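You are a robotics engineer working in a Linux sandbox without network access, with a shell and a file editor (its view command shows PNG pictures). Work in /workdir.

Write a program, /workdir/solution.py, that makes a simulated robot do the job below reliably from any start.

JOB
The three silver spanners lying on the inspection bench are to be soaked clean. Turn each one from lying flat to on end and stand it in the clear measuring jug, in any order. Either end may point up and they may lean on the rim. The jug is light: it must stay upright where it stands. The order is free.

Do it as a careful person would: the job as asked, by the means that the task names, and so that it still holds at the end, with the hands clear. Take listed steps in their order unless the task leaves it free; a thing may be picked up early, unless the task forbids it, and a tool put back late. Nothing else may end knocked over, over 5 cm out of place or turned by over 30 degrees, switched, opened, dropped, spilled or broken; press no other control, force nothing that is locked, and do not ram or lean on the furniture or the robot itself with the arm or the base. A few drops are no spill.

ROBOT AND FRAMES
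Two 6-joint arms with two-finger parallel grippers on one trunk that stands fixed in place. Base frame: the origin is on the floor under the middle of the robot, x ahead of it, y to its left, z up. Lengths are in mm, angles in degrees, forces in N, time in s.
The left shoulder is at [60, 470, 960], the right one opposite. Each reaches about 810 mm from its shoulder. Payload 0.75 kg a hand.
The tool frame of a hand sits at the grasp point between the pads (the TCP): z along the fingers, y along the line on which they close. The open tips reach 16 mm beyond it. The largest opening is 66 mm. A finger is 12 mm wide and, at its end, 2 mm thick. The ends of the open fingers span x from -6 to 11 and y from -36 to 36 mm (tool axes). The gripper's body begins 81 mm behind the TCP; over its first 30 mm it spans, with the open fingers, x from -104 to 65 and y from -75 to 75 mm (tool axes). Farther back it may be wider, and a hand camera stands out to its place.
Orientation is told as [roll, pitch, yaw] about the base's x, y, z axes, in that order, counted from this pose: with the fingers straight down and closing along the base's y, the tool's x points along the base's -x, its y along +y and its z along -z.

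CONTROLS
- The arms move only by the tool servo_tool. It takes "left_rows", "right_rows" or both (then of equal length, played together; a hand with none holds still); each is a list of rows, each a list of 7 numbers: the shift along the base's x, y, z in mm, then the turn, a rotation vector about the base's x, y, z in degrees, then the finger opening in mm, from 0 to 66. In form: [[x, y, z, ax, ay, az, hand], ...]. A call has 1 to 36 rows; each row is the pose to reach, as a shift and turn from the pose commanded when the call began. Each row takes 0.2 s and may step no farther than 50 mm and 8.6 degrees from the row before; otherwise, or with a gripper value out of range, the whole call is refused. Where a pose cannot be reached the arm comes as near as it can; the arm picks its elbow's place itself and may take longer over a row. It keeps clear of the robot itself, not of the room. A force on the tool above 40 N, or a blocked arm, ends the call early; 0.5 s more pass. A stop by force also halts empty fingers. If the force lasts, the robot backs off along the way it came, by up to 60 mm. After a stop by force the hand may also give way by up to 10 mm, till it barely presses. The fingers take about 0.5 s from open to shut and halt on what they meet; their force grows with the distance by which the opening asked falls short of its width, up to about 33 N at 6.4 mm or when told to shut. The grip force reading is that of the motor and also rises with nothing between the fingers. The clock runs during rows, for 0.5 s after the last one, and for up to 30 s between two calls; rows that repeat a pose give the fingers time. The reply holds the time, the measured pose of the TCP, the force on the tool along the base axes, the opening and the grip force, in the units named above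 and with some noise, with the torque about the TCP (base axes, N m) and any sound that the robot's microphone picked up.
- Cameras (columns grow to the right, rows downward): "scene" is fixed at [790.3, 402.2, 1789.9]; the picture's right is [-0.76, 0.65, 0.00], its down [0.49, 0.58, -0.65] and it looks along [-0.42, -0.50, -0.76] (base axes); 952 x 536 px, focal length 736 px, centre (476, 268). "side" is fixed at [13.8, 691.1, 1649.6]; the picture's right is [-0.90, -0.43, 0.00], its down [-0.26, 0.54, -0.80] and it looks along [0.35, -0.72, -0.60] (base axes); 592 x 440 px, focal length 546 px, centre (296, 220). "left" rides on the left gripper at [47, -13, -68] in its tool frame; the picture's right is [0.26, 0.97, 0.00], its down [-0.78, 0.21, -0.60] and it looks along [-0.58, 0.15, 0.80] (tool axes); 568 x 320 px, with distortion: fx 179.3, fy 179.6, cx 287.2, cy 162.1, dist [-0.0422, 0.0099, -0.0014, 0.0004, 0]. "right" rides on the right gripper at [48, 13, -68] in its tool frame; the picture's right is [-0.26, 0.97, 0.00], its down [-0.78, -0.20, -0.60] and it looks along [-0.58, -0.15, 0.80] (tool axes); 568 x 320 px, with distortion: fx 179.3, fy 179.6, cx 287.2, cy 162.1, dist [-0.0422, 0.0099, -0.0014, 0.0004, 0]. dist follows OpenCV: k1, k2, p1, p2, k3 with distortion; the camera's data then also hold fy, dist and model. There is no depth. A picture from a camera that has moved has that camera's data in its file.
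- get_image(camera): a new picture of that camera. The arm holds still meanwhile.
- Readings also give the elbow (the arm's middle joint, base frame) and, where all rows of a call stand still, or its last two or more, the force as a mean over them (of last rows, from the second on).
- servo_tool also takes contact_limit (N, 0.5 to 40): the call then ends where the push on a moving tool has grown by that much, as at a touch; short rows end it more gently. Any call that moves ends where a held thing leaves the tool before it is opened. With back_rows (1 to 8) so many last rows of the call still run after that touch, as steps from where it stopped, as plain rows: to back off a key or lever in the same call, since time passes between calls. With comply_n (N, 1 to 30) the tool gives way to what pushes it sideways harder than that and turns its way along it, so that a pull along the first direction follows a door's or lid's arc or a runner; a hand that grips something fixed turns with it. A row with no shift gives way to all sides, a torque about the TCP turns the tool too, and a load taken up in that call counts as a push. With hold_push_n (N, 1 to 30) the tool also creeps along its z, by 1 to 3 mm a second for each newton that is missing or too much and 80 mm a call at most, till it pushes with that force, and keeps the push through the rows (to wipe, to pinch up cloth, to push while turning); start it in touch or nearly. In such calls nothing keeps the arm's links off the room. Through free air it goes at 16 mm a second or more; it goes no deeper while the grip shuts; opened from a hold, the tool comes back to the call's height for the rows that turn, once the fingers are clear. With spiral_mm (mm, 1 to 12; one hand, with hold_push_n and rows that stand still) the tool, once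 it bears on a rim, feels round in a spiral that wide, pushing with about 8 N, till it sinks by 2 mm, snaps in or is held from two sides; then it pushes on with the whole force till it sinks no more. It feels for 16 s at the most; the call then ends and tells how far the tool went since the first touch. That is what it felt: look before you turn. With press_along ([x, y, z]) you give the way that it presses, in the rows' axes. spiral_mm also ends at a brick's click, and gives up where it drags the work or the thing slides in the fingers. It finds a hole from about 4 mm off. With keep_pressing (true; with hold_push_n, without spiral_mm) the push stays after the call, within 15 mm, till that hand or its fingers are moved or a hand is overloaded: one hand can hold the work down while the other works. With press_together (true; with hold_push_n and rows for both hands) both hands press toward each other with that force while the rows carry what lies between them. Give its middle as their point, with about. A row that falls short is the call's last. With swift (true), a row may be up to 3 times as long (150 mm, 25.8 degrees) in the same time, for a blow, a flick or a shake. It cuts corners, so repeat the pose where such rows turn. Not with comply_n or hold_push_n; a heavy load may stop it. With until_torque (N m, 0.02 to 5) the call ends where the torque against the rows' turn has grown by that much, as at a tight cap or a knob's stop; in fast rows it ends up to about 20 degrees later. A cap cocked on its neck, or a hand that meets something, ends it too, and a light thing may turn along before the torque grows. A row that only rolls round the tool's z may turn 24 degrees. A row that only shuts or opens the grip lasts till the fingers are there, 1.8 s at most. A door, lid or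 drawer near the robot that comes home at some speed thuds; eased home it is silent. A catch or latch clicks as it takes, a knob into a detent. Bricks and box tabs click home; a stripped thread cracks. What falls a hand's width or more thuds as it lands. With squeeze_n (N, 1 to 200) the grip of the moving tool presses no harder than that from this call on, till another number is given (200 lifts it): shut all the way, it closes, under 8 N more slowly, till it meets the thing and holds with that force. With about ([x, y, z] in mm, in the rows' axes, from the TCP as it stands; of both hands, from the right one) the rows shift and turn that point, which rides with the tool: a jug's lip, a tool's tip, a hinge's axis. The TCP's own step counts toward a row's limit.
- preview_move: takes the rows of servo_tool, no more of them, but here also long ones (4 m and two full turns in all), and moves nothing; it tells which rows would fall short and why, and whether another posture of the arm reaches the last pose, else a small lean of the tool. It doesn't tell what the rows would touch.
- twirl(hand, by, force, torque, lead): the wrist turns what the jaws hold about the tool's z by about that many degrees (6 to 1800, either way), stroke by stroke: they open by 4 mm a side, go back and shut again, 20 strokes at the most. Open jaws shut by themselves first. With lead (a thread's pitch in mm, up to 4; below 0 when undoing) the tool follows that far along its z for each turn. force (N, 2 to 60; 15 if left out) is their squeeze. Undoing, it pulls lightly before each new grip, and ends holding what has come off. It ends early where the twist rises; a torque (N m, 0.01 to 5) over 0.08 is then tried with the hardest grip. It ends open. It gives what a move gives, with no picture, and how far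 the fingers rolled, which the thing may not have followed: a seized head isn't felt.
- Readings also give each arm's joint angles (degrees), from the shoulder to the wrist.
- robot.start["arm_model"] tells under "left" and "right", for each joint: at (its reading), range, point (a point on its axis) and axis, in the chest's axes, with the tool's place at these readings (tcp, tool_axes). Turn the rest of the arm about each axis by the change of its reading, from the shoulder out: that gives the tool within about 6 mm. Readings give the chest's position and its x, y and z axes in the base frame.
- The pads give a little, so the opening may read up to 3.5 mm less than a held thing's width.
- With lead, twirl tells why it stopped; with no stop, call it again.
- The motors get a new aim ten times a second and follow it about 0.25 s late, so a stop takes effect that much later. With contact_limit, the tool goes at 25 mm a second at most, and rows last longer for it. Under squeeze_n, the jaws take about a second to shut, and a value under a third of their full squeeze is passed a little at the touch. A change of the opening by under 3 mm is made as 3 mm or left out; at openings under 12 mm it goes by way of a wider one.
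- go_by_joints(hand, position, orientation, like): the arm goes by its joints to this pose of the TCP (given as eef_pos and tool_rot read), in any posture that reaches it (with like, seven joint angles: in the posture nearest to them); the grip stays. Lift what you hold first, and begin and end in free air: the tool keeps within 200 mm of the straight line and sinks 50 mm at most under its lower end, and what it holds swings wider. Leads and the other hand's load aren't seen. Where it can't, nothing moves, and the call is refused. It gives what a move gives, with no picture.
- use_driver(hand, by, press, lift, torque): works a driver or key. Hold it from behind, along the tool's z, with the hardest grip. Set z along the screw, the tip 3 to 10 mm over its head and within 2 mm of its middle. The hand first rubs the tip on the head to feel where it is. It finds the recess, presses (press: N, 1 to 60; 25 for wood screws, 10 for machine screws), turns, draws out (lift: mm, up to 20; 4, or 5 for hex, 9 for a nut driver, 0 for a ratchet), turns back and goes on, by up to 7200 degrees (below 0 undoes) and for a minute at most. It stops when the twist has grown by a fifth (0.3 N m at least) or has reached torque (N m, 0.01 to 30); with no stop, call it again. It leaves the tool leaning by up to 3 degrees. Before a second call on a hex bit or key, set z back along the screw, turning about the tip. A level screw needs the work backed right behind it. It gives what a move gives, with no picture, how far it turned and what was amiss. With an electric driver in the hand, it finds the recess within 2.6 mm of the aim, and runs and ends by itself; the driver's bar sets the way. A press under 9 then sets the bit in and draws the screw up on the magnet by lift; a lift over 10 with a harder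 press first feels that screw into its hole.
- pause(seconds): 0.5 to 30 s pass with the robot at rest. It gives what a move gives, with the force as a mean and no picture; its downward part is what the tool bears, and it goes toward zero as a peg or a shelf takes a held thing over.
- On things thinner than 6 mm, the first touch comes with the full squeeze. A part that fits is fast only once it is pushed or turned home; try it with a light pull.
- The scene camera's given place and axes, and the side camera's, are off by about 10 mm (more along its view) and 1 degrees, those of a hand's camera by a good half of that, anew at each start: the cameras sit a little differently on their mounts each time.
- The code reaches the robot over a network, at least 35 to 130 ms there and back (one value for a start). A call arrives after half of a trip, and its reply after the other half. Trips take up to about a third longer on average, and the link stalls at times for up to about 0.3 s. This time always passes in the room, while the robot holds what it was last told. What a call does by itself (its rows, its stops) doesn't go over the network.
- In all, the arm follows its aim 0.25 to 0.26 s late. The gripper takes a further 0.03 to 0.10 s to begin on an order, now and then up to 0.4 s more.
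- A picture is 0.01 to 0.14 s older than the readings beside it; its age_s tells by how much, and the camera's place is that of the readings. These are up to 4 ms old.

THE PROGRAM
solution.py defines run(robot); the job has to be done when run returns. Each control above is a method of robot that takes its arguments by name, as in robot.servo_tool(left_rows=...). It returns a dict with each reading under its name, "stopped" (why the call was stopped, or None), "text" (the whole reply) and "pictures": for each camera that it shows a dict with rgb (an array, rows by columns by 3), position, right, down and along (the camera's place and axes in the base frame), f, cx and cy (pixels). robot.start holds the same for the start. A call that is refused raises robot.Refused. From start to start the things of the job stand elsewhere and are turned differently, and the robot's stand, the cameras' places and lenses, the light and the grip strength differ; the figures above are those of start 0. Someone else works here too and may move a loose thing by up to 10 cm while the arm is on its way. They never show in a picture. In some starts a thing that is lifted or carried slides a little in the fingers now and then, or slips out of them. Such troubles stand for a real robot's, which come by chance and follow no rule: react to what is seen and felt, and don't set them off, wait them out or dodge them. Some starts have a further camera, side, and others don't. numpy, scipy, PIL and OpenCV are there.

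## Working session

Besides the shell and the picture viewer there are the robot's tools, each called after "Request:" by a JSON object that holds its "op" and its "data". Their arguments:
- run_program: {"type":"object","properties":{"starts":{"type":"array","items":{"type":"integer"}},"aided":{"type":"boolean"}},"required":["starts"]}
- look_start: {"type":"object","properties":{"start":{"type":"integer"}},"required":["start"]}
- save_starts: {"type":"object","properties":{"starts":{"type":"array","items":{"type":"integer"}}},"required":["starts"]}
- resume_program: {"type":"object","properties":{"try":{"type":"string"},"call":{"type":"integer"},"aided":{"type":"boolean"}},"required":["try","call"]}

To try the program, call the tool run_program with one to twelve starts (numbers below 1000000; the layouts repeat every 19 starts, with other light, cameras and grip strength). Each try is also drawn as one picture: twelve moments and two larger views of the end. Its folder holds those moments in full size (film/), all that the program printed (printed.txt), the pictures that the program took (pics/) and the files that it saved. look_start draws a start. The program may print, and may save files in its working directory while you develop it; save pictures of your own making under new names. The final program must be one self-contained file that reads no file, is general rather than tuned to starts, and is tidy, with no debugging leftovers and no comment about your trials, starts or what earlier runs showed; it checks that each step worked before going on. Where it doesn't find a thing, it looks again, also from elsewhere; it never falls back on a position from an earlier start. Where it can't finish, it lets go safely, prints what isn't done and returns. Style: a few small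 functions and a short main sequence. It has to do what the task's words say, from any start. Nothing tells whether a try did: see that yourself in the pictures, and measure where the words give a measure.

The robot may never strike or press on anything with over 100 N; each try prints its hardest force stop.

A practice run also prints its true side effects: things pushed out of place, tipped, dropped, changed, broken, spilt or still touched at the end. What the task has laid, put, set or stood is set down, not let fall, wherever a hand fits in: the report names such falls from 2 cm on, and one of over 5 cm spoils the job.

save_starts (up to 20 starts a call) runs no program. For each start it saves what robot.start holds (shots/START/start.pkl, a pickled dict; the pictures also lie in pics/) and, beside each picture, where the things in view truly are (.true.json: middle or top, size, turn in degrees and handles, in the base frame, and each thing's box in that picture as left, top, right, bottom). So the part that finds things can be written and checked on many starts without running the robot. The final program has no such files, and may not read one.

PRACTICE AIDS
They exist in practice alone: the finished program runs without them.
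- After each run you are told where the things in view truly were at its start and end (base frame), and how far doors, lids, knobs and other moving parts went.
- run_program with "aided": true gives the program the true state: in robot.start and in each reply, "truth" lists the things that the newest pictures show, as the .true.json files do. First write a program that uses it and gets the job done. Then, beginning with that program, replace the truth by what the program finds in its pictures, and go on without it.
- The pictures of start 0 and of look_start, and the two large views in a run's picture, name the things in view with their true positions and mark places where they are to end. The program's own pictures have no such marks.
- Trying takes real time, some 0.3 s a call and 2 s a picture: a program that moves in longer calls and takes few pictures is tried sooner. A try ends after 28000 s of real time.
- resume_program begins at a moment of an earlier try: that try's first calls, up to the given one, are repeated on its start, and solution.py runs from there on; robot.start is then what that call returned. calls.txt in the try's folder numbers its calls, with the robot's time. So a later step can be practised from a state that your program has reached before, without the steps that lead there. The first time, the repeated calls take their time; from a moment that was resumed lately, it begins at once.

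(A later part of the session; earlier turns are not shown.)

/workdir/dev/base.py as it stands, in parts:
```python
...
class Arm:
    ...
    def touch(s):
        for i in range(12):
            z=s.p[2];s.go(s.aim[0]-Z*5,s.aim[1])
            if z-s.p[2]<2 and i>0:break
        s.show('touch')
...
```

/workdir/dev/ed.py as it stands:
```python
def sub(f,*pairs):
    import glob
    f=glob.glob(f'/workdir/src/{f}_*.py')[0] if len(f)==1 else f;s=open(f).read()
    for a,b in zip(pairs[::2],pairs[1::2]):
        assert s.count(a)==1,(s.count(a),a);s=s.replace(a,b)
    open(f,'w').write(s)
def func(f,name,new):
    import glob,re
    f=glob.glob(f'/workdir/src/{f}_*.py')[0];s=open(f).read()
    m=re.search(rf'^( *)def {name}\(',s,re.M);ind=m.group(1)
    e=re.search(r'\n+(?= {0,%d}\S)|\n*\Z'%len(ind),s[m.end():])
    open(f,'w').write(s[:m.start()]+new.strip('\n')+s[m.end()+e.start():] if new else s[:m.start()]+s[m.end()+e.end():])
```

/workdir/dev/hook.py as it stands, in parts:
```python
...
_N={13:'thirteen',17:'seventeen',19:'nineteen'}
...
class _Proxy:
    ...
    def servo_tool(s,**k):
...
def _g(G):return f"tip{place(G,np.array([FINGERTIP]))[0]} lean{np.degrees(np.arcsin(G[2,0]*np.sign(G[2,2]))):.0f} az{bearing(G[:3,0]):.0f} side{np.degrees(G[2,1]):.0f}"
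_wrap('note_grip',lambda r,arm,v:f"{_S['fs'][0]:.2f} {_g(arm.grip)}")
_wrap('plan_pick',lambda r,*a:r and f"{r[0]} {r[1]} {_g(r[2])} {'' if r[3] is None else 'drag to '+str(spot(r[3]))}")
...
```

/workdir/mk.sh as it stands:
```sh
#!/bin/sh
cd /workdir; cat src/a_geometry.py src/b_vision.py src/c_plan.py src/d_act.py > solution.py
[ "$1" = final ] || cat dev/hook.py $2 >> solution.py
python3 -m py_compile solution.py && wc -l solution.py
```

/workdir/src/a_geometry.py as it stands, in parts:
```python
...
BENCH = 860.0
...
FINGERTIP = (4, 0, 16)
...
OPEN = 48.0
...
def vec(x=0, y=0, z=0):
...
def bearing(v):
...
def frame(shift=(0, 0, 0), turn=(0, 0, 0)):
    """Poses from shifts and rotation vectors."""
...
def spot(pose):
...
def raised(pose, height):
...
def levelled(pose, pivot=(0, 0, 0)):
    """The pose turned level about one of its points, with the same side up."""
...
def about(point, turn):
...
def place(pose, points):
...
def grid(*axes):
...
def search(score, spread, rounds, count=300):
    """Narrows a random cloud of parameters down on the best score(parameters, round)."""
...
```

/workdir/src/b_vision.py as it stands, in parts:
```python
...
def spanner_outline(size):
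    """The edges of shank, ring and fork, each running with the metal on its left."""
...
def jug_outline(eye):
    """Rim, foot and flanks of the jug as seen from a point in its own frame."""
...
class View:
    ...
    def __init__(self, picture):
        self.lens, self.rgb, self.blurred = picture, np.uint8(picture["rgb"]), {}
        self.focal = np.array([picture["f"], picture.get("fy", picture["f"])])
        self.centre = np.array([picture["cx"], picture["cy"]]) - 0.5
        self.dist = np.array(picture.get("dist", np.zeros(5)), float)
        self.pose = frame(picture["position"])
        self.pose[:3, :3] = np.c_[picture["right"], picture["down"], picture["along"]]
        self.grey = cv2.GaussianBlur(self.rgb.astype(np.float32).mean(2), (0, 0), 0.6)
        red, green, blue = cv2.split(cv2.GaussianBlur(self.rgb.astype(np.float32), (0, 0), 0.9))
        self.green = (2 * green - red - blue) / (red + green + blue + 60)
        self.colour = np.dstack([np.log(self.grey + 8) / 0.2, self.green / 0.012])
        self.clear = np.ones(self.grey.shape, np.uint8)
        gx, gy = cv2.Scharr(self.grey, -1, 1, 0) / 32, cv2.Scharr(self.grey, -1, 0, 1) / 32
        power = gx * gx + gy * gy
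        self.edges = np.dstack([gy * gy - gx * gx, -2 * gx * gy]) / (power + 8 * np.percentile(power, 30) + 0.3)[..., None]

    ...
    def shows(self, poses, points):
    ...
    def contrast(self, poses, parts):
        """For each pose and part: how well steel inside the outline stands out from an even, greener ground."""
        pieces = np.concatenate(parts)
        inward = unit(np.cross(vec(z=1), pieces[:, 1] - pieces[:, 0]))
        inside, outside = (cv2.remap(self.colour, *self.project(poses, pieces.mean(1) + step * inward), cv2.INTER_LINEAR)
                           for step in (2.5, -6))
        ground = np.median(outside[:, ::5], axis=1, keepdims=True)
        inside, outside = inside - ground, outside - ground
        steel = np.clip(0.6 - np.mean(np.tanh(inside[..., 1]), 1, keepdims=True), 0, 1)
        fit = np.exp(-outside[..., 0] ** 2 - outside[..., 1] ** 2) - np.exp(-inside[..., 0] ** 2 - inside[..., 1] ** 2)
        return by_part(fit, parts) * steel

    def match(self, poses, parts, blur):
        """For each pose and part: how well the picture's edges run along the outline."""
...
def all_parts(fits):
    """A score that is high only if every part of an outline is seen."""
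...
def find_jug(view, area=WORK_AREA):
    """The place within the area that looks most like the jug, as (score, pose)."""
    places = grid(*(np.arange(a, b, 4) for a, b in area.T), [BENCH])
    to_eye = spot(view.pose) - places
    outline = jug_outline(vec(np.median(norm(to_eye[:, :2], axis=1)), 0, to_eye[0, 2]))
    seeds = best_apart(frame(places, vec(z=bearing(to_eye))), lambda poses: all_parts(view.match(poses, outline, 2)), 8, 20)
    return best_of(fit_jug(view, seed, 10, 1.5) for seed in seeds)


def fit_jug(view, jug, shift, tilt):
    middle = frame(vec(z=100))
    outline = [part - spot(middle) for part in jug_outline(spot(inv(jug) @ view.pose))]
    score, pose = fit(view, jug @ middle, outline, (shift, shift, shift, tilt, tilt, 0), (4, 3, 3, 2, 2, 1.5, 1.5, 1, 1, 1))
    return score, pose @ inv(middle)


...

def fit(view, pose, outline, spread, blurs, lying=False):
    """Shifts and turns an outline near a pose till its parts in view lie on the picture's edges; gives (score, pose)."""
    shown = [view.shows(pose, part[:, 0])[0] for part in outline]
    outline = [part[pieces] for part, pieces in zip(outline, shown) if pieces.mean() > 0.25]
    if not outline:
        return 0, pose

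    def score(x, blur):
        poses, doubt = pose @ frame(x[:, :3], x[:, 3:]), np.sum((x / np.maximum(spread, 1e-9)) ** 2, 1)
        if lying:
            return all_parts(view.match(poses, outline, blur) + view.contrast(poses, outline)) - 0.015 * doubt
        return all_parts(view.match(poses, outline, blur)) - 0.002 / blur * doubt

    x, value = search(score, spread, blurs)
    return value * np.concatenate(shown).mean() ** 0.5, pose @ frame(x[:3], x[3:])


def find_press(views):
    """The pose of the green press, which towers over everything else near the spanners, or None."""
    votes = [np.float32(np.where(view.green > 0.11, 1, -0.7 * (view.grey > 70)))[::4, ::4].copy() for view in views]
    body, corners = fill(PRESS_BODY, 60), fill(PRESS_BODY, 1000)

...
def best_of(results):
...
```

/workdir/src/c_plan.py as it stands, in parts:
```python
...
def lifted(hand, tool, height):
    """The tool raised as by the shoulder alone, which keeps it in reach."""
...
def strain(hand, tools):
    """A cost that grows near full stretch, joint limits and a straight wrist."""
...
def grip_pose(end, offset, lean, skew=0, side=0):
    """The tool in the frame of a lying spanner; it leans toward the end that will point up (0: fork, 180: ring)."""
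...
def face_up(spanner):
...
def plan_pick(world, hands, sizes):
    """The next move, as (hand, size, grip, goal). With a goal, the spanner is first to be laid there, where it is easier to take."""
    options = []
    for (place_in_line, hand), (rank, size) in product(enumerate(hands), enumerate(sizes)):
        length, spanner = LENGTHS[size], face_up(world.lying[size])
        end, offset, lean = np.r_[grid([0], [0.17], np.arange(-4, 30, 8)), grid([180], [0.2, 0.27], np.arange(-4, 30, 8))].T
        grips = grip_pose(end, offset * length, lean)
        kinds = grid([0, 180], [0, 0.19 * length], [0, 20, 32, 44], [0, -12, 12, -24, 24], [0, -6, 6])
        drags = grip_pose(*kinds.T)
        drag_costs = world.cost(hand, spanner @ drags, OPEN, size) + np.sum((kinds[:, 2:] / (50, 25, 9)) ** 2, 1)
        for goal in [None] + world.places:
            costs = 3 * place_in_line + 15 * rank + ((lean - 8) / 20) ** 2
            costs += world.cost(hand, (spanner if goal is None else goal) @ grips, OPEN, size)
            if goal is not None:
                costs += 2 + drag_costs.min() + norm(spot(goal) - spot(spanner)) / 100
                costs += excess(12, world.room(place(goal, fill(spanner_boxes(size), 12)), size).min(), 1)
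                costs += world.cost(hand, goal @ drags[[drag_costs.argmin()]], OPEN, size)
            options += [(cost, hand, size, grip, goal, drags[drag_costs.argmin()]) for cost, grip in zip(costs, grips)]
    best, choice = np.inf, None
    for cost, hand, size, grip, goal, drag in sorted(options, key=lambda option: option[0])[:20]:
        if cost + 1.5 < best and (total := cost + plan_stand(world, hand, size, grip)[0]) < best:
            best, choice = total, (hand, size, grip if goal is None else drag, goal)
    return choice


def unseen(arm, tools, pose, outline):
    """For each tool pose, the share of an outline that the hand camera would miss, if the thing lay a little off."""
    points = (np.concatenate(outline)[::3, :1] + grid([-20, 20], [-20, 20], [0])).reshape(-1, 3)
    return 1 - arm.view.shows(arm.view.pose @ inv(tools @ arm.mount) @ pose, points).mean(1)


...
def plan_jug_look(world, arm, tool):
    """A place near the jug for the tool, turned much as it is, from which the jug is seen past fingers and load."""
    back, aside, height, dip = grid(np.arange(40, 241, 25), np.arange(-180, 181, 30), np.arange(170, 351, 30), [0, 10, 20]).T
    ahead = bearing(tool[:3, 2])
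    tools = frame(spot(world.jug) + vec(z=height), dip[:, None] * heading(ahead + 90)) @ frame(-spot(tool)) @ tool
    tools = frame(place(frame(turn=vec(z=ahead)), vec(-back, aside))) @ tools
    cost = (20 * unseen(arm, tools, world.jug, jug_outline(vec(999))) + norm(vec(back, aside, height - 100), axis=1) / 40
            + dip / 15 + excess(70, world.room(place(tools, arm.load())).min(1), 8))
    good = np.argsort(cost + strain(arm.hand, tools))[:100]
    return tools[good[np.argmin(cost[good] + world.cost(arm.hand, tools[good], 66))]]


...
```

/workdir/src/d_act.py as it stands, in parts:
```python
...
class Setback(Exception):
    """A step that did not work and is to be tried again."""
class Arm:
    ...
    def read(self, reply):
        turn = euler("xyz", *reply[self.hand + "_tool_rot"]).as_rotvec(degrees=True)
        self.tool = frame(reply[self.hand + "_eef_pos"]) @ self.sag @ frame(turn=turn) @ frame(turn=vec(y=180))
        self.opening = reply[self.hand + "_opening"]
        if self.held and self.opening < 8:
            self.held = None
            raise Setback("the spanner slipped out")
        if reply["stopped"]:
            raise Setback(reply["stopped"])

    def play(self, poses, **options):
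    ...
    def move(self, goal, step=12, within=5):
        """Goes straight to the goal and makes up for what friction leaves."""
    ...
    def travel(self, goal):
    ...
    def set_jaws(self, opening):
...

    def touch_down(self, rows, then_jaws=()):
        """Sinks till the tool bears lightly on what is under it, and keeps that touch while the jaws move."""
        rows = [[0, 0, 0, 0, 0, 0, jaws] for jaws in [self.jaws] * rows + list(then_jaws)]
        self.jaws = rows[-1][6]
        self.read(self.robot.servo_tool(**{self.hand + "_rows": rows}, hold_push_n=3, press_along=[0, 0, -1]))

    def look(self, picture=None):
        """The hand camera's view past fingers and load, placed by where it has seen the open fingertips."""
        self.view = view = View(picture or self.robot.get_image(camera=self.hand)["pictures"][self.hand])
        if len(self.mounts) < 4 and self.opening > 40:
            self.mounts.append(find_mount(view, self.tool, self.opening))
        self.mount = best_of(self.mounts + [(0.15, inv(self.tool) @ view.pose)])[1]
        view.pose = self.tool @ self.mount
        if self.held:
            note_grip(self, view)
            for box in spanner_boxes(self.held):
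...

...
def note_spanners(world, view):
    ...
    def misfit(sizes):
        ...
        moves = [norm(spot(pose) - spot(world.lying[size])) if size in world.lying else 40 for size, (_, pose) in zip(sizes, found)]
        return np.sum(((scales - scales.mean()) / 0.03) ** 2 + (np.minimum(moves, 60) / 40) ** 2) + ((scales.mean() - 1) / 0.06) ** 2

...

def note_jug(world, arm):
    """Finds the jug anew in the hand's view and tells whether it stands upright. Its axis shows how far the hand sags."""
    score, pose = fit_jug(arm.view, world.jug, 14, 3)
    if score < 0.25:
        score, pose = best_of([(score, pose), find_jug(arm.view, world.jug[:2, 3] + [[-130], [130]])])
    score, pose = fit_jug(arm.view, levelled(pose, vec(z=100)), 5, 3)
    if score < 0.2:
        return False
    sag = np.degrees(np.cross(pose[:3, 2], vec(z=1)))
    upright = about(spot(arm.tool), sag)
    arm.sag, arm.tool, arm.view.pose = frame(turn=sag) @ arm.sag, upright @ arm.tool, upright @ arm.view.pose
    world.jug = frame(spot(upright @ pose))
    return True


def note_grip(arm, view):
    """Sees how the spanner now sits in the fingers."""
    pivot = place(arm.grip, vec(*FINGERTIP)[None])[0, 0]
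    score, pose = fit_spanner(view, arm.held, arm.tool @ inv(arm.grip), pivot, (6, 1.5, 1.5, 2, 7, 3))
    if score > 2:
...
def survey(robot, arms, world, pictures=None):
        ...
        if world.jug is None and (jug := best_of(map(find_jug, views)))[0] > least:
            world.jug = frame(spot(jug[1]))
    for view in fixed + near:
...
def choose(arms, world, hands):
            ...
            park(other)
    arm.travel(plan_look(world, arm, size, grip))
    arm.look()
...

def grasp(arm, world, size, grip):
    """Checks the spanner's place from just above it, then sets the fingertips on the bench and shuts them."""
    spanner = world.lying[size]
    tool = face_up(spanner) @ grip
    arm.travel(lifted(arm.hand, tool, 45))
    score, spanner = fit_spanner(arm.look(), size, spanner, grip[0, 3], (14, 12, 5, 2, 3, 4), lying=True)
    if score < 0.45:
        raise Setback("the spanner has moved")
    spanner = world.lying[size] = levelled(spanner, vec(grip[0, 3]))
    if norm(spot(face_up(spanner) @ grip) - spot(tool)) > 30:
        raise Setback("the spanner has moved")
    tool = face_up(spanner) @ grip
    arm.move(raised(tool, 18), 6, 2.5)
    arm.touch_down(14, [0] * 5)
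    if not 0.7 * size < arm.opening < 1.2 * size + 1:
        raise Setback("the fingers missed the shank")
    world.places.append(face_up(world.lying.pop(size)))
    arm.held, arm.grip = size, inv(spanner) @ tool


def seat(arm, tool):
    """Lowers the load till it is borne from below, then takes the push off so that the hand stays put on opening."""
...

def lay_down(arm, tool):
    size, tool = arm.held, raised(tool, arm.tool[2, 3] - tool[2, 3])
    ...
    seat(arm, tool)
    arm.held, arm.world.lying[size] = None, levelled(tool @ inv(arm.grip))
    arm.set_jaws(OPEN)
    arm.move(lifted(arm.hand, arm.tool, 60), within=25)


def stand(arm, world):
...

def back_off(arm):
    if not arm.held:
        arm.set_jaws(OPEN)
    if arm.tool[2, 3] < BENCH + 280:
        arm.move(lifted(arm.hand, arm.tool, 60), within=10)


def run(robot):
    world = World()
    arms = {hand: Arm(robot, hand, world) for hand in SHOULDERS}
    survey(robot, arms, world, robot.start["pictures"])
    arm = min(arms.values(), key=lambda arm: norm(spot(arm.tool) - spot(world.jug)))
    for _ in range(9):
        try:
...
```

View /tmp/s1.png

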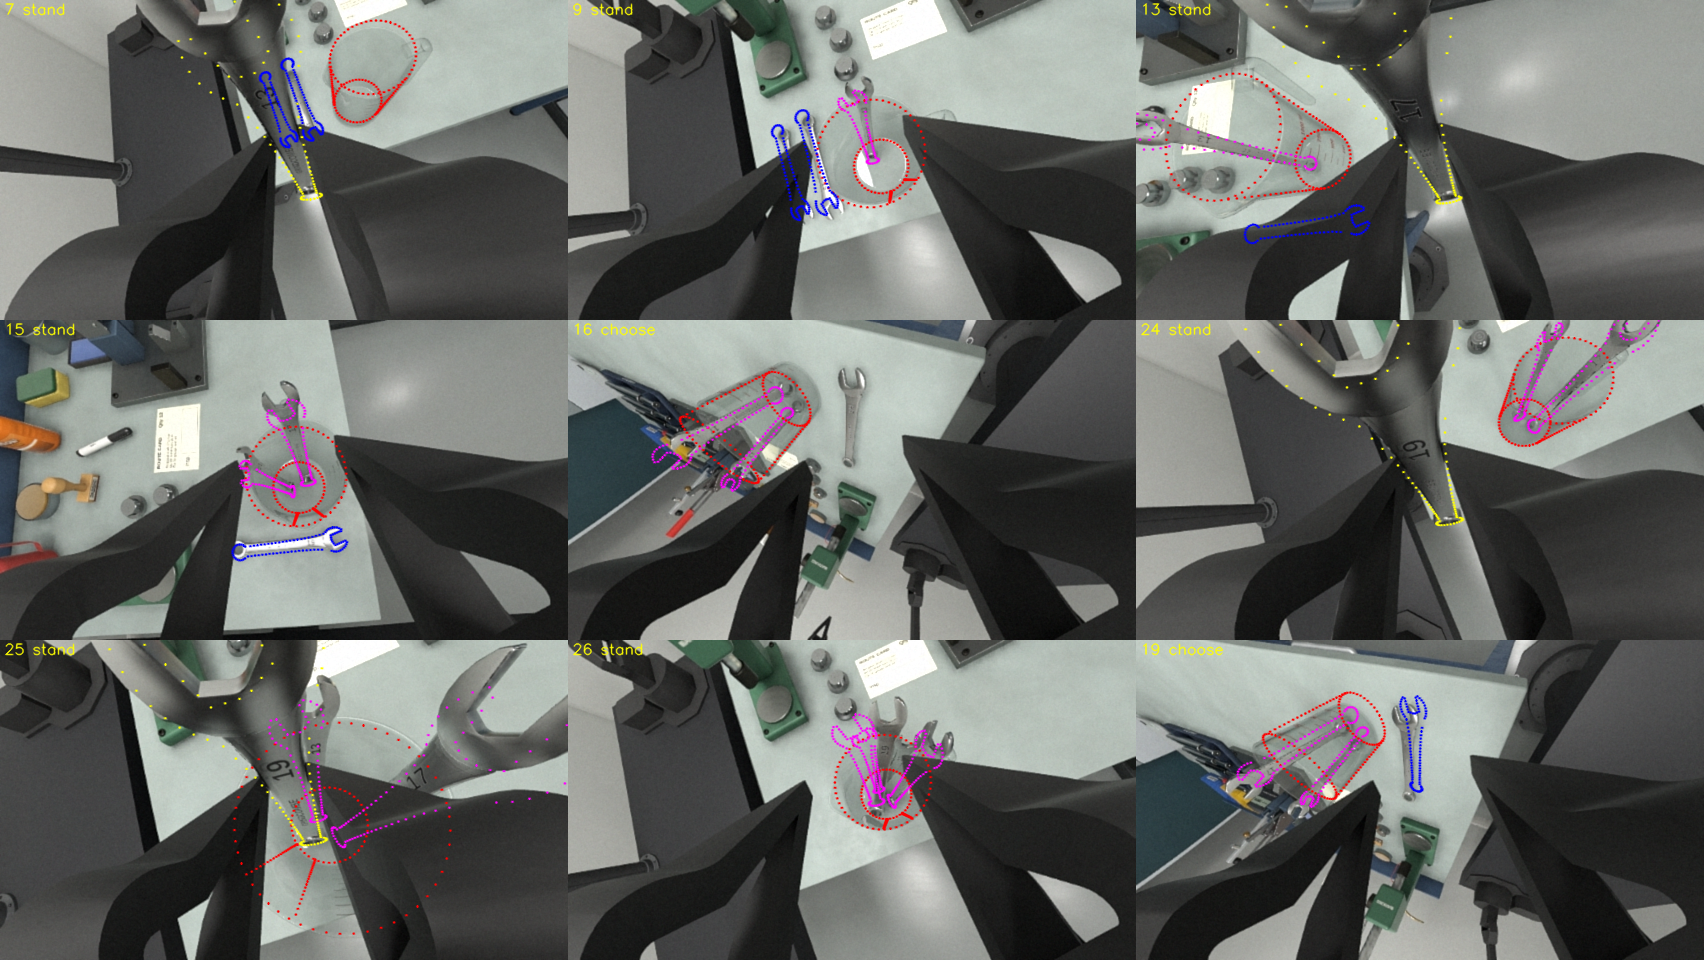

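```bash
cd /workdir/dev; python3 - <<'E'
from ed import *
sub('b','''        self.clear = np.ones(self.grey.shape, np.uint8)
''','''        self.clear, self.pivot = np.ones(self.grey.shape, np.uint8), spot(self.pose)
''','''        ground = np.median(outside[:, ::5], axis=1, keepdims=True)
        inside, outside = inside - ground, outside - ground
''','''        ground = np.median(outside[:, ::5], axis=1, keepdims=True)
        ground = ground + np.clip(outside - ground, -2, 0) * (0.7, 0)
        inside, outside = inside - ground, outside - ground
''')
func('b','fit_jug','''
def fit_jug(view, jug, shift, tilt):
    outline = jug_outline(spot(inv(jug) @ view.pose))
    return fit(view, jug, outline, (shift, shift, 5, tilt, tilt, 0), (4, 3, 3, 2, 2, 1.5, 1.5, 1, 1, 1))
''')
func('b','fit_spanner','''
def fit_spanner(view, size, pose, spread, lying=False):
    return fit(view, pose, spanner_outline(size), spread, (4, 3, 3, 2, 2, 1.5, 1.5, 1.5), lying)
''')
func('b','fit','''
def fit(view, pose, outline, spread, blurs, lying=False):
    """Shifts and turns an outline near a pose till its parts in view lie on the picture's edges; gives (score, pose)."""
    shown = [view.shows(pose, part[:, 0])[0] for part in outline]
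    outline = [part[pieces] for part, pieces in zip(outline, shown) if pieces.mean() > 0.25]
    if not outline:
        return 0, pose
    pivot = spot(inv(pose) @ frame(view.pivot))

    def varied(x):
        return pose @ frame(x[..., :3] - np.cross(np.radians(x[..., 3:]), pivot) * (0, 0, 1), x[..., 3:])

    def score(x, blur):
        poses, doubt = varied(x), np.sum((x / np.maximum(spread, 1e-9)) ** 2, 1)
        if lying:
            return all_parts(view.match(poses, outline, blur) + view.contrast(poses, outline)) - 0.015 * doubt
        return all_parts(view.match(poses, outline, blur)) - 0.005 / blur * doubt

    x, value = search(score, spread, blurs)
    return value * np.concatenate(shown).mean() ** 0.5, varied(x)
''')
sub('b','fit_jug(view, seed, 10, 1.5)','fit_jug(view, seed, 10, 2)')
func('c','plan_look','''
def plan_look(world, arm, size, grip, high):
    """A tool pose much like the grip from which the whole spanner is seen: from near, or from high along with the jug."""
    spanner, heights = face_up(world.lying[size]), [190, 230, 270] if high else [45, 65, 90]
    offset, lean, skew, side, height = grid([30, 60, 90], np.arange(-20, 41, 10), [0, -20, 20], np.arange(-30, 31, 15), heights).T
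    grips = grip_pose(180 * (grip[0, 0] < 0), offset, lean, skew, side)
    grips = grips @ frame(vec(z=height / grips[:, 2, 2]))
    tools, unlike = spanner @ grips, np.sum((grips - grip)[:, :3, :3] ** 2, (1, 2))
    cost = 40 * unseen(arm, tools, spanner, spanner_outline(size)) + (lean / 20) ** 2
    cost += unlike + (side / 20) ** 2 + 10 * unseen(arm, tools, world.jug, jug_outline(vec(999))) if high else 8 * unlike + height / 30
    return cheapest(world, arm.hand, tools, cost)


def cheapest(world, hand, tools, cost):
    good = np.argsort(cost + strain(hand, tools))[:250]
    return tools[good[np.argmin(cost[good] + world.cost(hand, tools[good], 66))]]
''')
sub('c','''    good = np.argsort(cost + strain(arm.hand, tools))[:100]
    return tools[good[np.argmin(cost[good] + world.cost(arm.hand, tools[good], 66))]]
''','''    return cheapest(world, arm.hand, tools, cost)
''','grid([-20, 20], [-20, 20], [0])','grid([-15, 15], [-15, 15], [0])','np.arange(170, 351, 30)','np.arange(210, 361, 30)','height - 100), axis=1)','height - 180), axis=1)',
'(50, 25, 9)) ** 2','(50, 20, 6)) ** 2')
sub('d','''        view.pose = self.tool @ self.mount
''','''        view.pose, view.pivot = self.tool @ self.mount, spot(self.tool @ frame(vec(z=10)))
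''','''    pivot = place(arm.grip, vec(*FINGERTIP)[None])[0, 0]
''','',"arm.tool @ inv(arm.grip), pivot, (6, 1.5, 1.5, 2, 7, 3))","arm.tool @ inv(arm.grip), (6, 2, 2, 2, 7, 3))",
"plan_look(world, arm, size, grip))","plan_look(world, arm, size, grip, high=True))")
func('d','touch_down','''
    def seat(self, goal):
        """Sinks to the goal or a little beyond till borne from below, then takes the push off; tells whether it is borne."""
        for depth in (7, 14, 21, 28):
            self.move(raised(goal, -depth), 4, np.inf)
            short = self.tool[2, 3] - goal[2, 3] + depth
            if short > 5:
                self.play([raised(self.tool, short)])
                return True
        return False

    def pinch(self):
        """Shuts the jaws with their tips kept lightly on the bench."""
        rows = [[0, 0, 0, 0, 0, 0, jaws] for jaws in [self.jaws] * 6 + [0] * 5]
        self.jaws = 0
        self.read(self.robot.servo_tool(**{self.hand + "_rows": rows}, hold_push_n=5, press_along=[0, 0, -1]))
''')
import re
s=open('/workdir/src/d_act.py').read();i=s.index('def seat(arm, tool)');j=s.index('def lay_down');s=s[:i]+s[j:]
s=s.replace('seat(arm, ','arm.seat(');open('/workdir/src/d_act.py','w').write(s)
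func('d','note_jug','''
def note_jug(world, arm):
    """Finds the jug anew in the hand's view and tells whether it stands upright. Its axis shows how far the hand sags."""
    score, pose = fit_jug(arm.view, world.jug, 14, 2.5)
    if score < 0.25:
        score, pose = best_of([(score + 0.03, pose), find_jug(arm.view, world.jug[:2, 3] + [[-130], [130]])])
    score, pose = fit_jug(arm.view, flat(pose, 0), 8, 2.5)
    if score < 0.18:
        return False
    sag = np.degrees(np.cross(pose[:3, 2], vec(z=1)))
    upright = about(spot(arm.tool), sag)
    arm.sag, arm.tool, arm.view.pose = frame(turn=sag) @ arm.sag, upright @ arm.tool, upright @ arm.view.pose
    world.jug = frame((*spot(upright @ pose)[:2], BENCH))
    return True
''')
func('a','levelled','''
def flat(pose, height):
    """The pose laid flat at a height over the bench, with the same side up."""
    return frame((*pose[:2, 3], BENCH + height), vec(z=bearing(pose[:3, 0]))) @ frame(turn=vec(180 * (pose[2, 2] < 0)))
''')
func('d','grasp','''
def grasp(arm, world, size, grip):
    """Checks the spanner's place from near, then sets the fingertips on the bench astride its shank and shuts them."""
    arm.travel(plan_look(world, arm, size, grip, high=False))
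    score, seen = fit_spanner(arm.look(), size, world.lying[size], (12, 12, 4, 2, 2.5, 4), lying=True)
    if score < 0.45 or norm(spot(seen) - spot(world.lying[size])) > 30:
        raise Setback("the spanner has moved")
    spanner = world.lying[size] = flat(seen, 6)
    tool = face_up(spanner) @ grip
    arm.move(raised(tool, 30))
    arm.move(raised(tool, 16), 6, 3)
    arm.seat(tool)
    arm.pinch()
    if not 0.7 * size < arm.opening < 1.2 * size + 1:
        raise Setback("the fingers missed the shank")
    world.places.append(face_up(world.lying.pop(size)))
    arm.held, arm.grip = size, inv(spanner) @ tool
''')
func('d','back_off','''
def back_off(arm):
    """Rises clear of whatever went wrong. Fingers that are shut on nothing open only once they are off the bench."""
    if not arm.held and arm.opening > 3:
        arm.set_jaws(OPEN)
    if arm.tool[2, 3] < BENCH + 280:
        arm.move(lifted(arm.hand, arm.tool, 60), within=30)
    if not arm.held:
        arm.set_jaws(OPEN)
''')
sub('d','levelled(tool @ inv(arm.grip))','flat(arm.tool @ inv(arm.grip), 6)','frame(spot(jug[1]))','frame((*spot(jug[1])[:2], BENCH))',
'''            self.held = None
            raise''','''            self.world.lying[self.held], self.held = flat(self.tool @ inv(self.grip), 6), None
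            raise''','(np.minimum(moves, 60) / 40) ** 2','(np.minimum(moves, 60) / 28) ** 2','range(9):','range(12):',
'''    arm.set_jaws(OPEN)
    arm.look()
''','''    arm.set_jaws(OPEN)
    arm.look()
    note_jug(world, arm)
''')
sub('/workdir/dev/hook.py','''f"{_S['fs'][0]:.2f} {_g(arm.grip)}")''','''f"{_S['fs'][0]:.2f} {_g(inv(_S['fs'][1])@arm.tool)} true {spot(arm.grip@inv(arm.tool)@frame(_T[_N[arm.held]]['centre'])) if _T else ''}")''',"sag {np","z {_S['fj'][1][2,3]-860:.0f} sag {np")
E
cd ..; ./mk.sh; cat > lg.sh <<'E'
#!/bin/sh
for f in /workdir/runs/$1*/out.txt; do echo "== $f"; grep -E -e '^(Trying|note_jug|fit_sp|plan_stand|Trace|  File|[A-Za-z]*Error|Not)' -e 'measu' -e 'stopped' -e 'pinch' -e 'stand/set_jaws.* o[23]' -e "${2:-XXX}" $f | sed -E 's/ \([0-9.]+s\)//; s/ +/ /g; s/\[ /[/g; s/ n[0-9]+ d\[0 0 0 0 0 0 [0-9]+\]//; s/; the commanded pose is now the measured one//' | cut -c1-210; done
E
```

```text
881 solution.py
```

Request:
{"op": "run_program", "data": {"starts": [7,0,4], "aided": true}}

```text
start 7: the program ran to its end; ended at 234 s after 128 calls; force stops 1, the hardest at 40 N; side effects: none; picture: runs/016_start7/film.png
truly, at the start (base frame, mm): nineteen millimetre spanner middle [390.0, 150.0, 865.0], turned -90.0 degrees; measuring jug middle [515.0, 110.0, 932.0], turned 0.0 degrees; seventeen millimetre spanner middle [330.0, 150.0, 865.0], turned -90.0 degrees; thirteen millimetre spanner middle [270.0, 150.0, 864.0], turned -90.0 degrees; press lever middle [402.0, 456.0, 1180.0], turned to -0.0 degrees (shut 0.0, open 100.0); press ram middle [360.0, 400.0, 1052.0], slid to -0.0 (shut 0.0, open 60.0); steel end plug middle [500.0, 320.0, 871.0], turned -90.0 degrees; steel end plug middle [510.0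, 390.0, 871.0], turned -20.0 degrees; steel end plug middle [495.0, 465.0, 871.0], turned 50.0 degrees
truly, at the end (base frame, mm): nineteen millimetre spanner middle [513.0, 108.0, 958.0], turned 155.0 degrees; measuring jug middle [515.0, 111.0, 932.0], turned 1.0 degrees; seventeen millimetre spanner middle [510.0, 88.0, 953.0], turned 152.0 degrees; thirteen millimetre spanner middle [533.0, 117.0, 946.0], turned 168.0 degrees; press ram middle [360.0, 400.0, 1052.0], slid to -0.0 (shut 0.0, open 60.0); press lever middle [402.0, 456.0, 1180.0], turned to -0.0 degrees (shut 0.0, open 100.0); oil can middle [360.0, 700.0, 953.0], turned -15.0 degrees; steel end plug middle [495.0, 465.0, 871.0], turned 50.0 degrees
truly, parts that move: press lever turns from 0 (shut) to 100 (open) degrees: -0 at the start, -0 to -0 on the way, -0 at the end; press ram slides from 0 (shut) to 60 (open) mm: -0 at the start, -0 to -0 on the way, -0 at the end; jaw drawer slides from 0 (shut) to 380 (open) mm: 0 at the start, 0 to 0 on the way, 0 at the end; toggle clamp bar turns from -3 (shut) to 100 (open) degrees: 81.1 at the start, 81.1 to 81.1 on the way, 81.1 at the end

start 0: the program ran to its end; ended at 248 s after 156 calls; force stops 0; side effects: none; picture: runs/016_start0/film.png
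truly, at the start (base frame, mm): nineteen millimetre spanner middle [440.0, -50.0, 865.0], turned -90.0 degrees; measuring jug middle [565.0, -90.0, 932.0], turned 0.0 degrees; seventeen millimetre spanner middle [380.0, -50.0, 865.0], turned -90.0 degrees; thirteen millimetre spanner middle [320.0, -50.0, 864.0], turned -90.0 degrees; press lever middle [452.0, 256.0, 1180.0], turned to -0.0 degrees (shut 0.0, open 100.0); oil can middle [410.0, 500.0, 953.0], turned -15.0 degrees; press ram middle [410.0, 200.0, 1052.0], slid to -0.0 (shut 0.0, open 60.0); oil pad tin middle [585.0, 510.0, 870.0], turned -90.0 degrees; rubber stamp middle [600.0, 380.0, 899.0], turned -10.0 degrees; steel end plug middle [545.0, 265.0, 871.0], turned 50.0 degrees
truly, at the end (base frame, mm): nineteen millimetre spanner middle [392.0, -55.0, 869.0], turned -117.0 degrees; measuring jug middle [564.0, -88.0, 932.0], turned 1.0 degrees; seventeen millimetre spanner middle [380.0, -50.0, 865.0], turned -90.0 degrees; thirteen millimetre spanner middle [542.0, -73.0, 941.0], turned 38.0 degrees; press lever middle [452.0, 256.0, 1180.0], turned to -0.0 degrees (shut 0.0, open 100.0); oil can middle [410.0, 500.0, 953.0], turned -15.0 degrees; press ram middle [410.0, 200.0, 1052.0], slid to -0.0 (shut 0.0, open 60.0); oil pad tin middle [585.0, 510.0, 870.0], turned -90.0 degrees; rubber stamp middle [600.0, 380.0, 899.0], turned -10.0 degrees; steel end plug middle [545.0, 265.0, 871.0], turned 50.0 degrees
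truly, parts that move: press lever turns from 0 (shut) to 100 (open) degrees: -0 at the start, -0 to -0 on the way, -0 at the end; press ram slides from 0 (shut) to 60 (open) mm: -0 at the start, -0 to -0 on the way, -0 at the end; jaw drawer slides from 0 (shut) to 380 (open) mm: 0 at the start, 0 to 0 on the way, 0 at the end

start 4: the program ran to its end; ended at 512 s after 267 calls; force stops 0; side effects: none; picture: runs/016_start4/film.png
truly, at the start (base frame, mm): nineteen millimetre spanner middle [490.0, 50.0, 865.0], turned -90.0 degrees; measuring jug middle [615.0, 10.0, 932.0], turned 0.0 degrees; seventeen millimetre spanner middle [430.0, 50.0, 865.0], turned -90.0 degrees; thirteen millimetre spanner middle [370.0, 50.0, 864.0], turned -90.0 degrees; press ram middle [460.0, 300.0, 1052.0], slid to -0.0 (shut 0.0, open 60.0); press lever middle [502.0, 356.0, 1180.0], turned to -0.0 degrees (shut 0.0, open 100.0)
truly, at the end (base frame, mm): nineteen millimetre spanner middle [608.0, 0.0, 998.0], turned -173.0 degrees; measuring jug middle [574.0, -1.0, 932.0], turned 0.0 degrees; seventeen millimetre spanner middle [544.0, -10.0, 948.0], turned -6.0 degrees; thirteen millimetre spanner middle [549.0, 2.0, 935.0], turned 1.0 degrees; oil can middle [460.0, 600.0, 953.0], turned -15.0 degrees; press ram middle [460.0, 300.0, 1052.0], slid to -0.0 (shut 0.0, open 60.0)
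truly, parts that move: press ram slides from 0 (shut) to 60 (open) mm: -0 at the start, -0 to -0 on the way, -0 at the end; press lever turns from 0 (shut) to 100 (open) degrees: -0 at the start, -0 to -0 on the way, -0 at the end; jaw drawer slides from 0 (shut) to 380 (open) mm: 0 at the start, 0 to 0 on the way, 0 at the end
solution.py:231: RuntimeWarning: invalid value encountered in power
  varied[..., :3, :3] *= (length[:, None, None] / LENGTHS[17]) ** np.array([1, 1.7, 1])
```

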